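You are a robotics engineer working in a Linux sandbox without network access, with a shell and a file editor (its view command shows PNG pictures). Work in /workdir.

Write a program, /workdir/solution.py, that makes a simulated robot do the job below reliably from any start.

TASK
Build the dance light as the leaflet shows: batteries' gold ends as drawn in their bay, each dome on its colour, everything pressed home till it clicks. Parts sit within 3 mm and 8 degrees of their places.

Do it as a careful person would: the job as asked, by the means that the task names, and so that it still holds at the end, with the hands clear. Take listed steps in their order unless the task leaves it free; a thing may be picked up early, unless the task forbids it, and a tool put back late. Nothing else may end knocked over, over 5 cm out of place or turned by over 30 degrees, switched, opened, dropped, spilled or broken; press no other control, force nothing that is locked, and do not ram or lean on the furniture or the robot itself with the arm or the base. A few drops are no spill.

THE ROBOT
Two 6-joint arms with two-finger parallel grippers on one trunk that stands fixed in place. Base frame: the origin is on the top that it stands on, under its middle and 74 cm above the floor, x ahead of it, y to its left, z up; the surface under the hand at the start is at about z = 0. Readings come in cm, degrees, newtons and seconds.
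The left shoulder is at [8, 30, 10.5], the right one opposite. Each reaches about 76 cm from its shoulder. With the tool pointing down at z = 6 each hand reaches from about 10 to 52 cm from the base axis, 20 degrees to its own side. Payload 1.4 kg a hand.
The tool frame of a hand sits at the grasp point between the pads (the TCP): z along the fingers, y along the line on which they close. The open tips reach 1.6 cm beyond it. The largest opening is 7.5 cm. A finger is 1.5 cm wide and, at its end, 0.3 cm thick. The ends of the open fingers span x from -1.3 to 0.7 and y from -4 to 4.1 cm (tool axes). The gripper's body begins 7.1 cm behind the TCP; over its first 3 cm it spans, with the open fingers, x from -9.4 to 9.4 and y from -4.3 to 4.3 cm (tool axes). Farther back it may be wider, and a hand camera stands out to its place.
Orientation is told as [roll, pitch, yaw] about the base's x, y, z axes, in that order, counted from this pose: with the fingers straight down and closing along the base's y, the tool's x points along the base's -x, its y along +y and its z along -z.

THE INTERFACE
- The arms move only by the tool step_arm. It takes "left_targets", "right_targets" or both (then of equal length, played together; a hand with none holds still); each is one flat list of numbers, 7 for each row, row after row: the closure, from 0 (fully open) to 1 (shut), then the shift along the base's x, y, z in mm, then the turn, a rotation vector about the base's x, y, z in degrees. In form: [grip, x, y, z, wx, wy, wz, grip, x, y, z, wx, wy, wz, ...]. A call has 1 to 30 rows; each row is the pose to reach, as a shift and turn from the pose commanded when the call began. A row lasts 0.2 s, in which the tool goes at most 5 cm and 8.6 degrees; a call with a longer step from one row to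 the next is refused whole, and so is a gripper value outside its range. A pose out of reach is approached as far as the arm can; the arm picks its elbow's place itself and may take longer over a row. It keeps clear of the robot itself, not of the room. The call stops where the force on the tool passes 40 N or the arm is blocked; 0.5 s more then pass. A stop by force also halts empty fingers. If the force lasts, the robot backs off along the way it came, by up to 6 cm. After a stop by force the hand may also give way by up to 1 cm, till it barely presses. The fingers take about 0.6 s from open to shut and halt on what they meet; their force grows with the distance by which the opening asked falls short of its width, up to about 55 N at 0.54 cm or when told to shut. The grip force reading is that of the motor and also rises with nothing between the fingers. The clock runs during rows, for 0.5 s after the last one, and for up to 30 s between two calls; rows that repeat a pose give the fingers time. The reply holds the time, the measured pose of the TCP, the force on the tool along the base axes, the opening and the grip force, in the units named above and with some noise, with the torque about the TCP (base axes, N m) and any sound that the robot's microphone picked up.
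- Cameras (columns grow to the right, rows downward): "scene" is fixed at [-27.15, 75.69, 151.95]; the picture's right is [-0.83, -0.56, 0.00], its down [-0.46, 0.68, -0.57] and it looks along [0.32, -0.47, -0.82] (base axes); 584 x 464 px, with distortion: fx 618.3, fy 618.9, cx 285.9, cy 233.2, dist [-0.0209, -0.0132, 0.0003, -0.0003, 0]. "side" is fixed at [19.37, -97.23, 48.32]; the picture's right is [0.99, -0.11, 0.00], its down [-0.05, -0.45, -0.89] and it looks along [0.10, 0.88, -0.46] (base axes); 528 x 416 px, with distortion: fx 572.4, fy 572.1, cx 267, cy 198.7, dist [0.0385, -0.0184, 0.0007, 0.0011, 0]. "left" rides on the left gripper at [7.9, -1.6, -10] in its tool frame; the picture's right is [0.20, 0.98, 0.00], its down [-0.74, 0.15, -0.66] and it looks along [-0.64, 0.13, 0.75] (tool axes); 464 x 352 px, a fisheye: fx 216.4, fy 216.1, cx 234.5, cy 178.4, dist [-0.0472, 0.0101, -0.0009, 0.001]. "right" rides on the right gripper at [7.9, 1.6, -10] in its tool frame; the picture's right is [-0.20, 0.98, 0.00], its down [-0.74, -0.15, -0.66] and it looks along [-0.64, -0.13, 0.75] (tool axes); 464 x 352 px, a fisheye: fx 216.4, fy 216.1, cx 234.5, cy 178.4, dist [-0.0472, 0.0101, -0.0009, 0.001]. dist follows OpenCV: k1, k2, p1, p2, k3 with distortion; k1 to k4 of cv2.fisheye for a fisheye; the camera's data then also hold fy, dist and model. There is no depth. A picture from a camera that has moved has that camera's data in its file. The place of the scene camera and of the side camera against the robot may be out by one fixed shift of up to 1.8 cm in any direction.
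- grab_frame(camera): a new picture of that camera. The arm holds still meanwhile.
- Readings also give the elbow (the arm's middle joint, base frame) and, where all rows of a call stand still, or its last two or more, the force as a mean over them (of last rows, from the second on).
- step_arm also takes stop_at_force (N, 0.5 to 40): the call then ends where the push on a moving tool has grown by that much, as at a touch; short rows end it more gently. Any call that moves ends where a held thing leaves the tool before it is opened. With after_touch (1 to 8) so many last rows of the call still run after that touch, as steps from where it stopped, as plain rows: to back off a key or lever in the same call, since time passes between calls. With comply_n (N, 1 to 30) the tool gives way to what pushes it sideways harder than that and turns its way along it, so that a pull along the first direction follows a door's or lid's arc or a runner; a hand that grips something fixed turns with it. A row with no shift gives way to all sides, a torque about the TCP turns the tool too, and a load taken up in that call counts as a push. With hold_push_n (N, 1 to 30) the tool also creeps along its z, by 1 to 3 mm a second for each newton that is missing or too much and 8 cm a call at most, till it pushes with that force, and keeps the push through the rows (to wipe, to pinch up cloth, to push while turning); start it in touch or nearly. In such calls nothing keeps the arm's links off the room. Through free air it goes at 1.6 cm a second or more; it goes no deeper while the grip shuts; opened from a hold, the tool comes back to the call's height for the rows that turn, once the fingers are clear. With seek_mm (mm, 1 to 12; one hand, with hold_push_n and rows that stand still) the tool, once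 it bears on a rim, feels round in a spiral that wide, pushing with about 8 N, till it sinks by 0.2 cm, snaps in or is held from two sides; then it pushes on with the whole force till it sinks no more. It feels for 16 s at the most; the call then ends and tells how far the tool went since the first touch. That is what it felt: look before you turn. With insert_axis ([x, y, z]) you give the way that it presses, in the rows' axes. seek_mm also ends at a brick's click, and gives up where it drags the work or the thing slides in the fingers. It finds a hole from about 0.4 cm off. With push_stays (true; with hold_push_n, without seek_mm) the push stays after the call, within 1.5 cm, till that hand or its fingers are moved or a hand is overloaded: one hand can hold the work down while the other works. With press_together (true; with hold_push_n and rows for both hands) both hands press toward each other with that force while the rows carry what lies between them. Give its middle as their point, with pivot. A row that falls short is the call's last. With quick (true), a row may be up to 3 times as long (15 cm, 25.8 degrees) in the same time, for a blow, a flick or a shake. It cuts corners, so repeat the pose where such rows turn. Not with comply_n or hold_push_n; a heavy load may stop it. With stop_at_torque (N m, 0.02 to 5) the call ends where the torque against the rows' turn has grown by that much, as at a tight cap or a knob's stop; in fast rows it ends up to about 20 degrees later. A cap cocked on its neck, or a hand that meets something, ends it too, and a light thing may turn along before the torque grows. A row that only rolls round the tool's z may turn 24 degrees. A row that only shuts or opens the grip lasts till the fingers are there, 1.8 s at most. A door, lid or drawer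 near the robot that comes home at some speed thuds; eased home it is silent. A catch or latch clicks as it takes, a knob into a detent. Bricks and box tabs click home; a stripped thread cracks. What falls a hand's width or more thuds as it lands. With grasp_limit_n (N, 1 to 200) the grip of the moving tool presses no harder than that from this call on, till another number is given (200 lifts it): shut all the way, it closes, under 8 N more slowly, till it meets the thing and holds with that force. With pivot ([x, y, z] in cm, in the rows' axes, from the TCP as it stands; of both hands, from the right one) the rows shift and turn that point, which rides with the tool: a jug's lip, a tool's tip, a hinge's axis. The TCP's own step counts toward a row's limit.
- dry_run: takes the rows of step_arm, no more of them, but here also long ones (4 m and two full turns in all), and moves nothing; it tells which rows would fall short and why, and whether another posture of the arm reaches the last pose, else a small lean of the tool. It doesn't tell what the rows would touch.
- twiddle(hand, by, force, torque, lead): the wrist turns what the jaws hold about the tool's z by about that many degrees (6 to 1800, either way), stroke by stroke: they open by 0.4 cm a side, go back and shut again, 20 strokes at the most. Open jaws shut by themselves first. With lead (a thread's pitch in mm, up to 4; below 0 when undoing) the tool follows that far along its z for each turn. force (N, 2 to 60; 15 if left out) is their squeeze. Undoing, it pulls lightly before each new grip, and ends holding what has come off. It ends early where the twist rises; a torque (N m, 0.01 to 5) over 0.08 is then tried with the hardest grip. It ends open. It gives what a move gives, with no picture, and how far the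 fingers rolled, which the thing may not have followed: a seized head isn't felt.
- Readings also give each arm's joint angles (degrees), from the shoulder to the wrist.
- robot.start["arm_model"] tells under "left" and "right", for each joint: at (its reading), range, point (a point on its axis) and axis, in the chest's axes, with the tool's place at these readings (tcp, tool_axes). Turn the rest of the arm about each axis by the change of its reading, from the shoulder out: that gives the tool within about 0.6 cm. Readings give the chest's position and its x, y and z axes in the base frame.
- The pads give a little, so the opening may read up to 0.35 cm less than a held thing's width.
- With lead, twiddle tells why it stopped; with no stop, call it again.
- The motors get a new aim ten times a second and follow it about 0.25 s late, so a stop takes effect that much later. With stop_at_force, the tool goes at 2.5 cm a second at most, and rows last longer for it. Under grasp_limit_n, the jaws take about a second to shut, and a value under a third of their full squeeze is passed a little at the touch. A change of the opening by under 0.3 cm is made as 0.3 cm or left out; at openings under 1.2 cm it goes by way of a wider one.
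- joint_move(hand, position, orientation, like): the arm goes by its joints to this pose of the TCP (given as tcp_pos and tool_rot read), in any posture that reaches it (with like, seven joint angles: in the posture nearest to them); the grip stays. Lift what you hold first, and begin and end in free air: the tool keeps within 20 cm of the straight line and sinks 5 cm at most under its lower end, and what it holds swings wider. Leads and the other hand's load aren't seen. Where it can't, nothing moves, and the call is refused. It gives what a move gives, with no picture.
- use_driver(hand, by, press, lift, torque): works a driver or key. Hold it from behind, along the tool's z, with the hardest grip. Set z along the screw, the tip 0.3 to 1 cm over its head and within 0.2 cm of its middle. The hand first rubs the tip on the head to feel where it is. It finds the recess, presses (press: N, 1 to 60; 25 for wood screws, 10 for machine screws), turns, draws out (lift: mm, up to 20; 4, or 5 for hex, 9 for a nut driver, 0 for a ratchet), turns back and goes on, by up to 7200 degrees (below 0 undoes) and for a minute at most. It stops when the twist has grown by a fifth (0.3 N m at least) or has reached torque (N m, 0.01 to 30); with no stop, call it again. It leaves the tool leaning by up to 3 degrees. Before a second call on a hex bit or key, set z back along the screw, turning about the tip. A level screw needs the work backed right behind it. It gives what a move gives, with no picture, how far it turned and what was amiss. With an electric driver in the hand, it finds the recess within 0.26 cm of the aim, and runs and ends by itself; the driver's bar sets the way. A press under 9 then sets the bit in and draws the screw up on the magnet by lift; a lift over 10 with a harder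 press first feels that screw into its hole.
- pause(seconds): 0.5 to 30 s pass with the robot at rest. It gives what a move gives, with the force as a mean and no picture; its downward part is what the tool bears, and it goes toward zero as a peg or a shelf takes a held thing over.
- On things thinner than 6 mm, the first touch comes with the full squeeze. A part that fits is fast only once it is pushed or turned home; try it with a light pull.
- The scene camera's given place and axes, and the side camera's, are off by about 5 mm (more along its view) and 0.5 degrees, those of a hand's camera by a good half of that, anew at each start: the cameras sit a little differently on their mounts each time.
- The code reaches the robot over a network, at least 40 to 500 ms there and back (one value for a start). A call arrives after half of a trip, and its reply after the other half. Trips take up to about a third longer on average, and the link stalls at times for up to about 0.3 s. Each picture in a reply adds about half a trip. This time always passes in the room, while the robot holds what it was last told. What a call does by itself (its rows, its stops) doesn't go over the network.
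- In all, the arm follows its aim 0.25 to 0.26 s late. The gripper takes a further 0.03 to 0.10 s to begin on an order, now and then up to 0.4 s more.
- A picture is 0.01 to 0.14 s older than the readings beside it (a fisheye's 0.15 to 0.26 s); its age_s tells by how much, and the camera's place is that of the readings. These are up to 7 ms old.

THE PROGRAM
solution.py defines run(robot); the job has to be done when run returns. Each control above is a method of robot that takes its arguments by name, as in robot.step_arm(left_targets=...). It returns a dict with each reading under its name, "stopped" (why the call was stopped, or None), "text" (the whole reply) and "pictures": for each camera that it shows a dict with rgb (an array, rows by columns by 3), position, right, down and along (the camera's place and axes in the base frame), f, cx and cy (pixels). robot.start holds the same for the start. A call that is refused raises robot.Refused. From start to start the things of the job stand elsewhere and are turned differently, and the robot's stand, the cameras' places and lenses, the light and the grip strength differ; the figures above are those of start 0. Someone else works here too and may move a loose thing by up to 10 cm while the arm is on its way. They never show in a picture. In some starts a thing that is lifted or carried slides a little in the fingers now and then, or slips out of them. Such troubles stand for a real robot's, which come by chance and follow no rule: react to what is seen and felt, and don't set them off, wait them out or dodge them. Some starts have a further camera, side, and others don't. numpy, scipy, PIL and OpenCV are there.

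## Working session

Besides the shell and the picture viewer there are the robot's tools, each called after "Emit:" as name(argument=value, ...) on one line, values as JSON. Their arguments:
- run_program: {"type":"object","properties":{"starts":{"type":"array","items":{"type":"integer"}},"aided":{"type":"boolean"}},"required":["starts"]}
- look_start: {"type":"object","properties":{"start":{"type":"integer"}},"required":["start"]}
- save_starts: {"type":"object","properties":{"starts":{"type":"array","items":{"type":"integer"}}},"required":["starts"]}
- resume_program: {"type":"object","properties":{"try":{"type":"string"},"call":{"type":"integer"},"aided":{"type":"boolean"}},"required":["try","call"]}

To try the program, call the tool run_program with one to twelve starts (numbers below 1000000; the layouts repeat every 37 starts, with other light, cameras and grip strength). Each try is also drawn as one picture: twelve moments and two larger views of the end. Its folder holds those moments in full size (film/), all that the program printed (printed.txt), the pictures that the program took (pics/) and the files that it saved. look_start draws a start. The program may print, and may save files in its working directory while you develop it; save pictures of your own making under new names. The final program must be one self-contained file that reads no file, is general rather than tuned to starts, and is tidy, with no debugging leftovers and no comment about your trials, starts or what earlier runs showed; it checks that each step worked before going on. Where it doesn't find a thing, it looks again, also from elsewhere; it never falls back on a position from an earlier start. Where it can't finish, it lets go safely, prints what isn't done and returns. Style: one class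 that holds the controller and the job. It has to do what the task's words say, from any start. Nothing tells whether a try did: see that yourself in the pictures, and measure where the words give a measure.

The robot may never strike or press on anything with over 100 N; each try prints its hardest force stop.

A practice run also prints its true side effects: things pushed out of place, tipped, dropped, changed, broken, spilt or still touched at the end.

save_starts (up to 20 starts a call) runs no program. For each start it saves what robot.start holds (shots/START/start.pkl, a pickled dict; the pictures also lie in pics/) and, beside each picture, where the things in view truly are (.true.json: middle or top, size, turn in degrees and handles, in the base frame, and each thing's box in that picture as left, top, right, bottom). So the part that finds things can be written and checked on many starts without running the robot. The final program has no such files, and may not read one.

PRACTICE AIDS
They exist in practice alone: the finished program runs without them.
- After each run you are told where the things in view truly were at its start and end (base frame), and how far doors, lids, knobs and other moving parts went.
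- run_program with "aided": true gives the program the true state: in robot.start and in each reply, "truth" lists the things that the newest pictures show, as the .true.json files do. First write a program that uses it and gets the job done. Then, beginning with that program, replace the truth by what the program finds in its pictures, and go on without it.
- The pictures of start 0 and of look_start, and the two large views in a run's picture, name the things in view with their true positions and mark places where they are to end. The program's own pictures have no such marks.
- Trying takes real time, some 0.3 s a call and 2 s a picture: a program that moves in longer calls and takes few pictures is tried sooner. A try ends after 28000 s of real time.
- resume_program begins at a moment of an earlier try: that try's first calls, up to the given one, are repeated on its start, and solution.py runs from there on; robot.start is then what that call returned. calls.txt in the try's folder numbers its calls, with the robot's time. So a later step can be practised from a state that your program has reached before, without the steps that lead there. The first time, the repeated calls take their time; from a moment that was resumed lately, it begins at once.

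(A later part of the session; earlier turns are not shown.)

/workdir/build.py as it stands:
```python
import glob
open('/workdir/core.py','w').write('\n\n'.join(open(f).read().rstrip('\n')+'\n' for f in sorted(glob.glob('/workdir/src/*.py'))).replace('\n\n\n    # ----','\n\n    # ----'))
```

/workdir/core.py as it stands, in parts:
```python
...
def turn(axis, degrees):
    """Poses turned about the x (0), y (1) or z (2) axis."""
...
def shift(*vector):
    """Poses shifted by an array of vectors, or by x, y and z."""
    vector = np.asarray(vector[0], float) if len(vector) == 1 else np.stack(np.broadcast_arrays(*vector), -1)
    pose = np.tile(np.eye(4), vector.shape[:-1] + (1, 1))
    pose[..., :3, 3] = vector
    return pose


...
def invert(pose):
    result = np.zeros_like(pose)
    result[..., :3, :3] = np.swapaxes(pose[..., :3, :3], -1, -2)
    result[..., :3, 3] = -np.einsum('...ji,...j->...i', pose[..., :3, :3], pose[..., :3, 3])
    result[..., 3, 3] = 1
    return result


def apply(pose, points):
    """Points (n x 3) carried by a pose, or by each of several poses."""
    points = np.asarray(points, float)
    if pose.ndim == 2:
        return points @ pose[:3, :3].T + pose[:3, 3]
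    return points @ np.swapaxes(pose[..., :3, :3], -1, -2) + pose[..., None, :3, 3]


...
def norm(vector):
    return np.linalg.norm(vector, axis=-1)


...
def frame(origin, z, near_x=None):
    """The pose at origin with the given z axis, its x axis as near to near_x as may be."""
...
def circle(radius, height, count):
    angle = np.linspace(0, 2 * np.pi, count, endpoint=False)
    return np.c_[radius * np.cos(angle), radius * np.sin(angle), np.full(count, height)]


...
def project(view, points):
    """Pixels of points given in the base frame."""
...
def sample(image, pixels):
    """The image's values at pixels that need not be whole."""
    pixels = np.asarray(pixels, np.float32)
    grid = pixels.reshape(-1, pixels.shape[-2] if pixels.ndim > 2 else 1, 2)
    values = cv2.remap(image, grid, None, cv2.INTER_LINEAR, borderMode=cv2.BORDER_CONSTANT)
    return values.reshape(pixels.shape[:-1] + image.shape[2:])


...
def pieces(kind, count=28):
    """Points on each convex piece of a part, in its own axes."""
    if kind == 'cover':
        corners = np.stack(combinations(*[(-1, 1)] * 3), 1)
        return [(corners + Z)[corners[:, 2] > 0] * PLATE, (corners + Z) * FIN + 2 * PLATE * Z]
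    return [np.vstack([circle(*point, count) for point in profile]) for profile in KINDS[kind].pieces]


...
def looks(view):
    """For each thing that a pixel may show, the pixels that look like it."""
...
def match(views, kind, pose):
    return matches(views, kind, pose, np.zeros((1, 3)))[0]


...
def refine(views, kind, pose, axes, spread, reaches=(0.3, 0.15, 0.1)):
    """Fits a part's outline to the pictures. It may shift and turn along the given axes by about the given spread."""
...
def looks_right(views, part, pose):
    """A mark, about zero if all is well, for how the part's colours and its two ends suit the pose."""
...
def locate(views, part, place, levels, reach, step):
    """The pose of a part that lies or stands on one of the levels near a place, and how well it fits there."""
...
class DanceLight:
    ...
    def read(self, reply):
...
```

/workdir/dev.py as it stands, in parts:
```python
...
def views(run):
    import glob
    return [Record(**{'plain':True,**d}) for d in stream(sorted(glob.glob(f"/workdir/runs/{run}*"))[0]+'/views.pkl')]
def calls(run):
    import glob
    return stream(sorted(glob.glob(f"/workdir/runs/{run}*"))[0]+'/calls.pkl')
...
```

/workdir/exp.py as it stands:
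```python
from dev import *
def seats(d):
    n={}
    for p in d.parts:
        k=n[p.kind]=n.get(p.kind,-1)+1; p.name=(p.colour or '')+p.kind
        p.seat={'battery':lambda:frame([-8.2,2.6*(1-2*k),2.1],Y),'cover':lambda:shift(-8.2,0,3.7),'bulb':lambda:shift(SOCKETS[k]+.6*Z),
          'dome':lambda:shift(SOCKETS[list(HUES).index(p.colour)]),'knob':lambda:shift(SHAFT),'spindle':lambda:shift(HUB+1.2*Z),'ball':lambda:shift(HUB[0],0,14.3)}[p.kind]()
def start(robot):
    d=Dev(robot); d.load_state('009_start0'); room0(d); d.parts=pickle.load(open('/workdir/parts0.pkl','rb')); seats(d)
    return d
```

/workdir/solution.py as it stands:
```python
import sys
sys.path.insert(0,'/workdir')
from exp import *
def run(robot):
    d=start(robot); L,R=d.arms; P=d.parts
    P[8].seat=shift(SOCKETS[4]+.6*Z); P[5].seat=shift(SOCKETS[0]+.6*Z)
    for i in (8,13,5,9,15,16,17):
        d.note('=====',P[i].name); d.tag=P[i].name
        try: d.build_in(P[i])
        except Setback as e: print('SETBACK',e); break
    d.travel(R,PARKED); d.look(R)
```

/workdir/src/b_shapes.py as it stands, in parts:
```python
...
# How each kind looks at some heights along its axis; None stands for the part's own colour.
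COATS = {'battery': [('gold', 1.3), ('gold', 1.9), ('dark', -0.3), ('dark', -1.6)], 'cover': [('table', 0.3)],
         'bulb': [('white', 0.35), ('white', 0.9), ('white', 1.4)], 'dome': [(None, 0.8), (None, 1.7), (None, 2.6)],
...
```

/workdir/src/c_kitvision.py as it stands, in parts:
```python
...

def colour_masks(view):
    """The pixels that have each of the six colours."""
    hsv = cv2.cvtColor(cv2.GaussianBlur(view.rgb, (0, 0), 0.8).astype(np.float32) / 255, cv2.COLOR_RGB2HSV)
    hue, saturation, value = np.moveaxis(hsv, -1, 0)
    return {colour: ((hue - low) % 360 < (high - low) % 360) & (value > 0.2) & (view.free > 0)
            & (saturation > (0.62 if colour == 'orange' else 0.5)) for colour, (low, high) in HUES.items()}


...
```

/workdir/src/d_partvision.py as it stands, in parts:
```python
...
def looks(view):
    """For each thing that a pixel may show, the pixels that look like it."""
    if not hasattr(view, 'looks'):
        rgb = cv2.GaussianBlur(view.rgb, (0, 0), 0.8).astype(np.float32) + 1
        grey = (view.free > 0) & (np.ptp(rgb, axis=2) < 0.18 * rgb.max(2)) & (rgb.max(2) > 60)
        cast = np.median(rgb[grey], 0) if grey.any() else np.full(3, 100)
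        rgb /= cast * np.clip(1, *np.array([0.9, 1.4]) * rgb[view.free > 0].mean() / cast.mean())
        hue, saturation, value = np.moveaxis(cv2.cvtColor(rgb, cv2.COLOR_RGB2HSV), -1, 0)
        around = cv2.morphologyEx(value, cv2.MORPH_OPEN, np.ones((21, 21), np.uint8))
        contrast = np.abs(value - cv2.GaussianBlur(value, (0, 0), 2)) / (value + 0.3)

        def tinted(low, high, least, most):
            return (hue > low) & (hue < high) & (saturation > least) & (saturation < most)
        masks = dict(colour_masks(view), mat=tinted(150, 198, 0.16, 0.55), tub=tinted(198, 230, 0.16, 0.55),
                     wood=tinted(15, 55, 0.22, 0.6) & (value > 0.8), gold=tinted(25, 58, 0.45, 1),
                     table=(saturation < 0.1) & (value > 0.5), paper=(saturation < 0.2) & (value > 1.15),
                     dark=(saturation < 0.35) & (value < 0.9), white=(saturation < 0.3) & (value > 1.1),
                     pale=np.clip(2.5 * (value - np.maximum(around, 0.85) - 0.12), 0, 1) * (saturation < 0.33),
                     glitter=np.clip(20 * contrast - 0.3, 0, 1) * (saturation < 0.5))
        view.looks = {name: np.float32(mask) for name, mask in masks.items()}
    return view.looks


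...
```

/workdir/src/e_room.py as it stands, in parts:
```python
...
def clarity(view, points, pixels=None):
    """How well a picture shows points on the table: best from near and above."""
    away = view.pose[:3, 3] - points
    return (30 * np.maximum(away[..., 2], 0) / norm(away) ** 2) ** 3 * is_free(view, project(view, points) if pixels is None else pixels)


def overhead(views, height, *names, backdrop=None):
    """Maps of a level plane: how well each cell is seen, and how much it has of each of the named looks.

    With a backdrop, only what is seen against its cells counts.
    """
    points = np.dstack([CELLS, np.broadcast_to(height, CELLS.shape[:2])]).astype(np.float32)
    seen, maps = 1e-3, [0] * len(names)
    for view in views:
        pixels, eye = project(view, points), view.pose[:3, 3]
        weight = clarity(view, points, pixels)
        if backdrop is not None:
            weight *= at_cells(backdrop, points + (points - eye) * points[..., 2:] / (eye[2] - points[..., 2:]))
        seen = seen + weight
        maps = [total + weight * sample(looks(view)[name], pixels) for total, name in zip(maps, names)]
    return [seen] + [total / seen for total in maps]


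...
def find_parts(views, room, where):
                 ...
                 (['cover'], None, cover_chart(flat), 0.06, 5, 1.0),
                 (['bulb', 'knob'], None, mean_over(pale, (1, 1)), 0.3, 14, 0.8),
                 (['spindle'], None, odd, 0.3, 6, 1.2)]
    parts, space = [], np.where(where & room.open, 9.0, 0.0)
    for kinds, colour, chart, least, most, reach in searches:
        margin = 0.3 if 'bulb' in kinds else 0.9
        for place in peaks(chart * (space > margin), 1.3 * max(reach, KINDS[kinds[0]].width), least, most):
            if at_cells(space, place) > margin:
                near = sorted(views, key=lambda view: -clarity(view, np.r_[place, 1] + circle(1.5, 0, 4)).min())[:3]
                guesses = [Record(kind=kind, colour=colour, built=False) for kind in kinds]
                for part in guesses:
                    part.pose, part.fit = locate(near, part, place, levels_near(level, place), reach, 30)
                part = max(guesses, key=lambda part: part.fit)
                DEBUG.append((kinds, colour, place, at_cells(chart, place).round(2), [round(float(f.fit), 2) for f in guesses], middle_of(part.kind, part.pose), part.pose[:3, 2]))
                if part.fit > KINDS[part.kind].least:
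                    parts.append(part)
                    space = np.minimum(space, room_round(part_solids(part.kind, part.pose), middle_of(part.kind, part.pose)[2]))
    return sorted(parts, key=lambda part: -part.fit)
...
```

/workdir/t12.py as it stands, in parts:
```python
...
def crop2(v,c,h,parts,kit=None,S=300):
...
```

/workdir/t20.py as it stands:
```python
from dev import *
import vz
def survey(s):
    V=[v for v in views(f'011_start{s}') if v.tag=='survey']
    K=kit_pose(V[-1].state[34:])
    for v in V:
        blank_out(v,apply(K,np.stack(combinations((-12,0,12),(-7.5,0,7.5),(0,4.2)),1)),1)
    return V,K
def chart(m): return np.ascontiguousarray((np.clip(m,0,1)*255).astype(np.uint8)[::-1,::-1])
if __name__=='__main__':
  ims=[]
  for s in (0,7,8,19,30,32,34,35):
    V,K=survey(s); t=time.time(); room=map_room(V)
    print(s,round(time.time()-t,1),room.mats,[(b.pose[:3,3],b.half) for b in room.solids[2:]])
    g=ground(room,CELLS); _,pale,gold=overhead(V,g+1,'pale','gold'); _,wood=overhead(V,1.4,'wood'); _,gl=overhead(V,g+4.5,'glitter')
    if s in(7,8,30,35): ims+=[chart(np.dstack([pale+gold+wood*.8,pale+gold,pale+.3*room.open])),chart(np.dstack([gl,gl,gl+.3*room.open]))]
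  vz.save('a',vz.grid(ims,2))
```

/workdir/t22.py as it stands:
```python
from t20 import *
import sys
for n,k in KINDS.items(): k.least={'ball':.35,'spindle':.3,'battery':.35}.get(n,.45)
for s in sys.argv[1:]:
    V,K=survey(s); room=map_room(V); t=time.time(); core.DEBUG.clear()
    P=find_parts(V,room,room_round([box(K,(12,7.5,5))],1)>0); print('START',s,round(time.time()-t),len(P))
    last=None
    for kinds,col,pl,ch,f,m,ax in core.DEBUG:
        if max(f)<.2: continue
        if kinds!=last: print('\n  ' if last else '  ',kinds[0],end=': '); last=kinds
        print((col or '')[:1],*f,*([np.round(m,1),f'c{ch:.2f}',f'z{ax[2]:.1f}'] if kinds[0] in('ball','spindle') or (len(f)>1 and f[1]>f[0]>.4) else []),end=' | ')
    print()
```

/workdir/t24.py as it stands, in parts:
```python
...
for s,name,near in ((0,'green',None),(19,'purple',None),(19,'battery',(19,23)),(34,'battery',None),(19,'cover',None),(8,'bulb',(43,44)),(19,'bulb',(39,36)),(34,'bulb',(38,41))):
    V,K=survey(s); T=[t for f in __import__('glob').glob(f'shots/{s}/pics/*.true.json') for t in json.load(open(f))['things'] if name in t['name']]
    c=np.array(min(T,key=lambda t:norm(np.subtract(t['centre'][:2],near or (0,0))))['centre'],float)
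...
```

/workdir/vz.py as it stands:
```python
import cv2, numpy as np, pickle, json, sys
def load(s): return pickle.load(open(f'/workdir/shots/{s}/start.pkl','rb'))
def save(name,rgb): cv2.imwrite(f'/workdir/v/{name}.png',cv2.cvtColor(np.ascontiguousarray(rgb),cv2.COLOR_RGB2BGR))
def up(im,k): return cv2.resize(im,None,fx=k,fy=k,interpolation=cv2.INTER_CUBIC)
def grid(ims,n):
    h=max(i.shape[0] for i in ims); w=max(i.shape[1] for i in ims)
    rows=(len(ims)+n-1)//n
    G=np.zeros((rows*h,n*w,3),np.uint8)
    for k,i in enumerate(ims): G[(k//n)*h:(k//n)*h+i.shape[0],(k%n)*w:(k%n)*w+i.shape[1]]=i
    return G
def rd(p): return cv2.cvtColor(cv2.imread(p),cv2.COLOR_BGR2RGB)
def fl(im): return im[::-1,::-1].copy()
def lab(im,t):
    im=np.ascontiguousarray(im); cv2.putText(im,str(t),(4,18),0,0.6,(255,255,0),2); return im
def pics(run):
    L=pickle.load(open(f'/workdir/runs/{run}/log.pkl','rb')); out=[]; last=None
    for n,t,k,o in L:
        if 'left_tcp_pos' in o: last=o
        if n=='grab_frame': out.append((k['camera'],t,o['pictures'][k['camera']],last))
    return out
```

View /workdir/v/a.png

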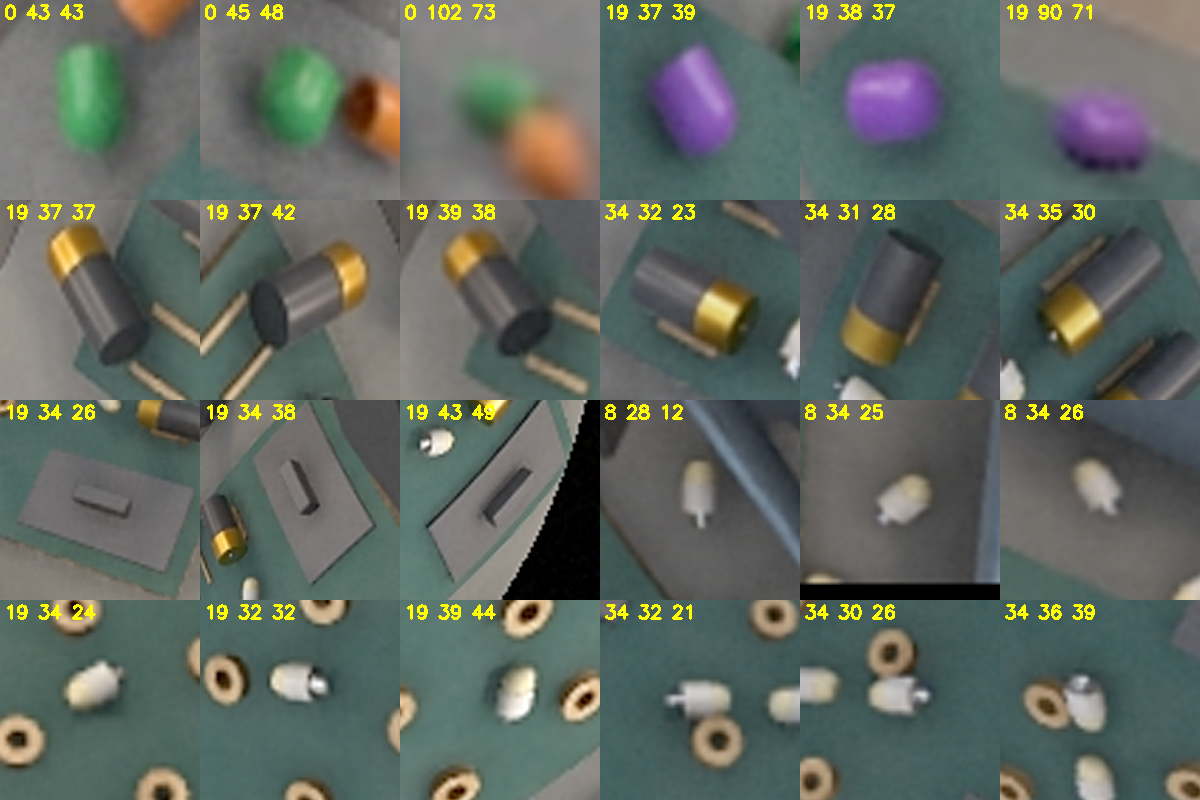

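```bash
cd /workdir && python3 - <<'E'
p='src/c_kitvision.py'; s=open(p).read()
s=s.replace('def colour_masks(view):','def colour_masks(view, least=0.5):').replace("(saturation > (0.62 if colour == 'orange' else 0.5))","(saturation > {'orange': 0.6, 'yellow': 0.5}.get(colour, least))")
open(p,'w').write(s)
p='src/d_partvision.py'; s=open(p).read()
s=s.replace("dict(colour_masks(view), mat","dict(colour_masks(view, 0.38), mat")
s=s.replace("""dark=(saturation < 0.35) & (value < 0.9), white=(saturation < 0.3) & (value > 1.1),
                     pale=np.clip(2.5 * (value - np.maximum(around, 0.85) - 0.12), 0, 1)""","""grey=saturation < 0.2, white=(saturation < 0.33) & (value > np.clip(1.3 * around, 0.9, 1.15)),
                     pale=np.clip(2.5 * (value - np.maximum(around, 0.75) - 0.15), 0, 1)""")
s=s.replace("np.ones((21, 21), np.uint8))","np.ones((25, 25), np.uint8))")
open(p,'w').write(s)
p='src/b_shapes.py'; s=open(p).read()
s=s.replace("('dark', -0.3), ('dark', -1.6)], 'cover': [('table', 0.3)]","('grey', -0.3), ('grey', -1.6)], 'cover': [('grey', 0.3)]")
open(p,'w').write(s)
p='src/e_room.py'; s=open(p).read()
s=s.replace("""                near = sorted(views, key=lambda view: -clarity(view, np.r_[place, 1] + circle(1.5, 0, 4)).min())[:3]
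""","""                near = clearest(views, place)
""").replace('''def overhead(''','''def clearest(views, place):
    """The two or three pictures that show a place best."""
    marks = np.array([clarity(view, np.r_[place, 1] + circle(1.5, 0, 4)).min() for view in views])
    return [views[k] for rank, k in enumerate(np.argsort(-marks)[:3]) if marks[k] >= (0, 0.03, 0.2)[rank] * marks.max()]


def overhead(''')
open(p,'w').write(s)
E
python3 build.py && (python3 t22.py 0 7 8 19 > /tmp/a.txt & python3 t22.py 30 32 34 35 > /tmp/b.txt; wait; cat /tmp/a.txt /tmp/b.txt | sed 's/  */ /g; s/ | /|/g; s/ c0\.[0-9]*//g' | grep -v -e ball -e spindle| tr -d '\n' | sed 's/START/\nS/g')
```

```text
S 0 18 18 dome: r 0.89|o 0.87|y 0.86|y 0.28|g 0.71|b 0.85|p 0.84| battery: 0.51|0.44| cover: 0.84| bulb: 0.66 0.49|0.72 0.54|0.85 0.58|0.65 0.93 [ 35.9 -44.1 1.7] z1.0|0.66 0.42|0.9 0.55|0.68 0.5|0.05 0.32|
S 7 20 20 dome: r 0.91|o 0.86|y 0.89|y 0.25|y 0.28|g 0.83|b 0.86|p 0.81| battery: 0.54|0.49| cover: 0.92| bulb: 0.95 0.68|0.7 1.05 [ 33.2 -25.5 1.7] z1.0|0.95 0.59|0.88 0.66|0.86 0.66|0.64 0.29|0.67 0.55|0.4 0.53|0.22 0.4|0.25 0.24|-0.15 0.24|
S 8 21 19 dome: r 0.84|o 0.85|y 0.89|y 0.22|g 0.84|b 0.85|p 0.86| battery: 0.62|0.54| cover: 0.73| bulb: 0.73 1.03 [ 37.8 -28.9 1.5] c1.00 z1.0|0.83 0.65|0.82 0.7|0.72 0.74 [34.4 27.6 1.7] z1.0|0.75 0.65|0.8 0.62|0.79 0.42|-0.04 0.2|0.02 0.24|
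S 19 20 18 dome: r 0.85|o 0.89|y 0.91|y 0.21|g 0.76|b 0.84|p 0.86| battery: 0.51|0.31| cover: 0.78| bulb: 0.61 0.99 [ 46.1 -19.1 1.7] z1.0|0.81 0.52|0.82 0.47|0.75 0.57|0.71 0.51|0.76 0.55|0.45 0.48 [45.5 32.4 0.9] z1.0|0.05 0.25|
S 30 17 19 dome: r 0.89|o 0.83|y 0.84|y 0.26|g 0.72|b 0.84|p 0.74| battery: 0.61|0.54| cover: 0.96| bulb: 0.59 0.82 [ 28.8 -26.7 0.9] z1.0|0.97 0.64|0.96 0.61|0.72 0.6|0.82 0.56|0.87 0.42|0.83 0.67|0.52 0.34|
S 32 21 17 dome: r 0.89|o 0.9|y 0.9|y 0.24|g 0.77|b 0.85|p 0.89| battery: 0.33|0.59| cover: 0.79| bulb: 0.57 0.9 [ 39.9 -28.3 1.6] z1.0|0.78 0.61|0.78 0.57|0.83 0.75|0.77 0.48|0.87 0.69|0.89 0.49|0.11 0.29|
S 34 19 18 dome: r 0.9|o 0.79|y 0.92|y 0.24|g 0.82|b 0.86|p 0.88| battery: 0.42|0.44| cover: 0.9| bulb: 0.47 0.7 [ 52.1 -16.4 0.9] z1.0|0.76 0.66|0.89 0.56|0.4 0.49|1.0 0.52|0.96 0.64|0.73 0.56|
S 35 20 18 dome: r 0.89|o 0.9|y 0.92|y 0.25|y 0.2|g 0.79|b 0.82|p 0.89| battery: 0.57|0.57| cover: 1.0| bulb: 0.64 0.83 [ 30.7 -27. 0.9] z1.0|0.81 0.5|0.7 0.64|0.75 0.46|0.79 0.53|0.88 0.54|0.71 0.6|0.15 0.39|0.1 0.29|
```

```bash
cd /workdir && cat > t25.py <<'E'
from t20 import *
from t12 import crop2
ims=[]
for s,near in ((19,(19,23)),(34,(25,32)),(32,(25,48)),(0,(25,12))):
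    V,K=survey(s); T=[t for f in __import__('glob').glob(f'shots/{s}/pics/*.true.json') for t in json.load(open(f))['things'] if 'battery'==t['name']]
    t=min(T,key=lambda t:norm(np.subtract(t['centre'][:2],near or (0,0)))); c=np.array(t['centre'],float)
    V=clearest(V,c[:2]); p=Record(kind='battery',colour=None)
    pose,fit=locate(V,p,c,np.array([0,.8]),2.2,30)
    print(s,pose[:3,3]-c,pose[:3,2],t['yaw'],t['tilt'],t['size'],round(match(V,'battery',pose),2),round(looks_right(V,p,pose),2),[(l,round(float(np.mean([sample(looks(v)[l],project(v,apply(pose,h*Z))[None]) for v in V])),1)) for l,h in COATS['battery']])
    ims+=[vz.fl(crop2(v,c,4,[('battery',pose)],None,200)) for v in V]
vz.save('a',vz.grid(ims,6))
E
python3 t25.py
```

```text
19 [-0.48  0.21 -0.18] [-0.92  0.38  0.01] 67.0 11 [2.6, 5.0, 2.6] 0.55 -0.1 [('gold', 0.5), ('gold', 0.7), ('grey', 1.0), ('grey', 1.0)]
34 [-0.07 -0.51 -0.03] [1.   0.01 0.01] -90.0 8 [2.6, 5.0, 2.6] 0.49 -0.05 [('gold', 0.7), ('gold', 1.0), ('grey', 1.0), ('grey', 1.0)]
32 [-0.26  0.31 -0.04] [ 0.53 -0.85 -0.  ] -148.0 0 [2.6, 5.0, 2.6] 0.67 -0.07 [('gold', 0.5), ('gold', 1.0), ('grey', 1.0), ('grey', 1.0)]
0 [-0.26 -0.24 -0.18] [ 1.  0. -0.] -90.0 8 [2.6, 5.0, 2.6] 0.49 -0.05 [('gold', 0.7), ('gold', 0.9), ('grey', 1.0), ('grey', 1.0)]
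```

View /workdir/v/a.png

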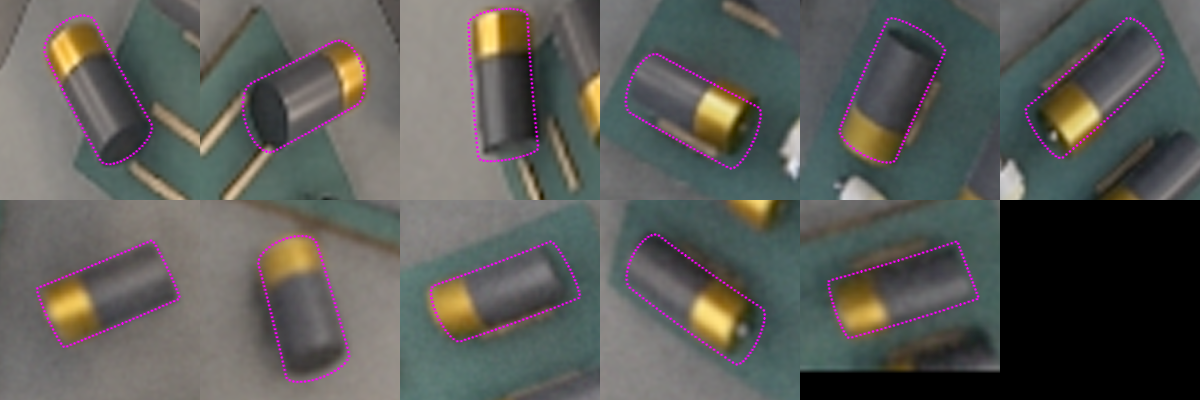

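```bash
cd /workdir && cat > t26.py <<'E'
from t20 import *
import glob
D=[]
for s in (0,7,8,19,30,32,34,35):
    V,K=survey(s); V=V+(views('010') if s==0 else [])
    T={tuple(t['centre']):t for f in glob.glob(f'shots/{s}/pics/*.true.json') for t in json.load(open(f))['things'] if 'battery'==t['name']}
    for c,t in T.items():
        c=np.array(c,float); W=clearest(V,c[:2]); ax=turn(2,t['yaw'])[:3,1]
        D.append((W,c,frame(c,ax)))
for r in (1.2,1.25,1.3):
  out=[]
  for h in (2.2,2.3,2.4,2.5):
    KINDS['battery'].pieces=[[(r,-h),(r,h)]]; pieces.cache_clear(); M=[];E=[]
    for W,c,p in D:
        q=refine(W,'battery',p,shift(c),[.3,.3,.15,1,1,3]); M.append(match(W,'battery',q)); E.append((q[:3,3]-c)@np.c_[p[:3,2],Z])
    out.append((h,round(float(np.mean(M)),2),np.mean(E,0)))
  print(r,out)
E
python3 t26.py
```

```text
1.2 [(2.2, 0.48, array([-0.17,  0.1 ])), (2.3, 0.54, array([-0.19,  0.08])), (2.4, 0.55, array([-0.19, -0.04])), (2.5, 0.53, array([-0.13, -0.11]))]
1.25 [(2.2, 0.49, array([-0.14,  0.05])), (2.3, 0.55, array([-0.19,  0.05])), (2.4, 0.57, array([-0.18, -0.05])), (2.5, 0.54, array([-0.15, -0.13]))]
1.3 [(2.2, 0.5, array([-0.12,  0.01])), (2.3, 0.56, array([-0.18,  0.04])), (2.4, 0.57, array([-0.18, -0.05])), (2.5, 0.54, array([-0.16, -0.15]))]
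```

```bash
cd /workdir && grep -E "batt|cover|snap" runs/013_start0/printed.txt | cut -c1-170 | head -24; grep -n "survey" runs/011_start0/solution.py
```

```text
[2 65s] ===== battery None
[6 71s] inspect battery [ 0.11  0.07 -0.24] [1.   0.03 0.  ] 0.56
[32 104s] press 17 off [ 0.12  0.09 -0.54] tilt 0.33 ['heard: snap'] l p [36.09  1.02  2.56] F [ 0.9 -0.6 17.5] T [-0.01 -0.08  0.01] w 2.52 16.4 cmd-q [0.05 5.09 3.04 1.
[39 112s] ===== battery None
[44 118s] inspect battery [ 0.12 -0.01 -0.17] [1.   0.   0.01] 0.56
[68 149s] press 17 off [ 0.14  0.11 -0.5 ] tilt 0.18 ['heard: snap'] l p [31.02  0.24  2.46] F [ 0.7 -0.8 18.9] T [ 0.05 -0.03  0.  ] w 2.52 16.1 cmd-q [ 0.24  4.69  3.11
[75 157s] ===== cover None
[80 163s] inspect cover [-0.07 -0.19  0.01] [-0. -0.  1.] 0.66
[106 196s] press 17 off [ 0.01  0.17 -0.42] tilt 0.51 ['heard: snap'] l p [33.6   0.75  5.77] F [-2.   0.5 16.5] T [-0.08 -0.22 -0.04] w 1.12 18.7 cmd-q [ 0.06  4.89  3.3
[147 256s] press 17 off [-0.26  0.14 -0.72] tilt 1.38 ['heard: snap'] l p [ 30.31 -13.47   5.86] F [ 1.5 -3.1 17.1] T [-0.01 -0.19  0.02] w 1.29 16.8 cmd-q [ -0.05   5.52
9:        d.tag='survey'
11:        print(len(d.survey(a,s))); d.travel(a,PARKED)
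```

```bash
cd /workdir && sed -n 8,11p runs/011_start0/solution.py; sed -n 3,16p runs/013_start0/printed.txt | cut -c1-110; grep -n -i "cover" -A12 runs/013_start0/printed.txt | sed -n 6,16p | cut -c1-110; python3 - <<'E'
from dev import *
C=calls('013'); T=[c[3]['truth'] for c in C if c[3].get('truth')]
for T1 in (T[-1],T[len(T)//2]):
  b=[t for t in T1 if 'base' in t['name']]
  if b:
    K=shift(*b[0]['centre'][:2],0)@turn(2,b[0]['yaw'])
    print([(t['name'],apply(invert(K),t['centre'])) for t in T1 if 'batt' in t['name']])
E
```

```text
    for a in d.arms:
        d.tag='survey'
        s=S[(S[:,1]*a.side>-3)&(norm(S[:,:2]-[6,30*a.side])<63)&(norm(S[:,:2]-[6,30*a.side])>7)]
        print(len(d.survey(a,s))); d.travel(a,PARKED)
[6 71s] plan 14.45 -90 0.45 take z [ 0.  0. -1.] leave z [-0. -0. -1.] 0.09
[9 74s] hover [ 0.19 -0.   -0.02] 0.7
[11 77s] settle [-0.05  0.03  0.12 -0.04  0.33  0.34]
[12 78s] settle [ 0.05  0.06  0.19 -0.06  0.35 -0.08]
[13 79s] settle [ 0.04  0.05  0.   -0.08 -0.14  0.02]
[13 79s] at part l p [25.38 18.22  2.96] F [ 0.1 -0.6 -0.3] T [ 0.02  0.   -0.01] w 4.2 0.1 cmd-q [ 0.27 -0.6 
[14 82s] shut [] l p [25.42 18.16  3.02] F [-0.5  0.   0.4] T [0.01 0.02 0.03] w 2.52 16.8 cmd-q [ 0.23 -0.65 
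[15 82s] in hand shut [-0.04  0.03 -0.    0.18  3.65  0.54] hold [-0.04  0.03  1.21] [-1.   -0.01  0.07] 0.69
[16 83s] lifted [] l p [25.42 18.17  5.3 ] F [-0.7 -0.4 -2.1] T [-0.01 -0.04  0.04] w 2.52 15.9 cmd-q [-0.21 -
[17 83s] in hand lifted [-0.    0.01  0.   -0.28 -0.78 -0.16] hold [-0.05  0.04  1.21] [-1.   -0.01  0.05] 0.6
[20 87s] in hand over [ 0.07 -0.01 -0.2  -0.33  7.25 -1.94] hold [0.02 0.03 1.01] [-0.98  0.02  0.18] 0.68
[22 90s] settle [ 0.07  0.01  0.18 -0.19  0.11 -0.01]
[23 91s] settle [-0.05  0.07  0.03 -0.02 -0.02 -0.09]
[24 92s] settle [ 0.01  0.1  -0.03 -0.04  0.15  0.1 ]
60-[87 172s] settle [-0.01 -0.06  0.06  0.11  0.11 -0.12]
61-[87 172s] at part l p [27.57 25.97  2.97] F [0.1 0.  0.1] T [-0.02  0.04 -0.02] w 2.74 0.0 cmd-q [ 0.12 -0.
62-[88 175s] shut [] l p [27.69 25.92  3.14] F [-0.2 -0.5 -0.4] T [-0.02  0.    0.  ] w 1.12 21.5 cmd-q [ 0.2 
63-[89 175s] in hand shut [-0.04 -0.07  0.06  0.45  0.69  0.29] hold [0.12 0.05 1.29] [-0.19  0.   -0.98] 0.63
64-[90 177s] lifted [] l p [27.49 26.03  5.52] F [-0.4 -0.4 -1.5] T [-0.06 -0.05  0.  ] w 1.12 21.0 cmd-q [-0.
65-[91 177s] in hand lifted [ 0.01 -0.02 -0.07 -0.81 -0.2  -0.12] hold [0.13 0.03 1.22] [-0.19 -0.01 -0.98] 0.
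66-[94 182s] in hand over [ 0.07 -0.02  0.15  0.25 -0.54  0.38] hold [0.2  0.   1.37] [-0.18 -0.01 -0.98] 0.61
67-[96 185s] settle [-0.01  0.03  0.18 -0.12  0.08 -0.28]
68-[97 186s] settle [ 0.04  0.07  0.07 -0.21  0.15 -0.16]
[('battery', array([-8.09,  2.6 ,  2.1 ])), ('battery', array([-8.18, -2.45,  2.1 ])), ('battery cover', array([-8.09,  0.07,  4.5 ]))]
[('battery', array([-8.09,  2.6 ,  2.1 ])), ('battery', array([-8.09, -2.47,  2.1 ])), ('battery cover', array([-8.2 , -0.02,  5.2 ]))]
```

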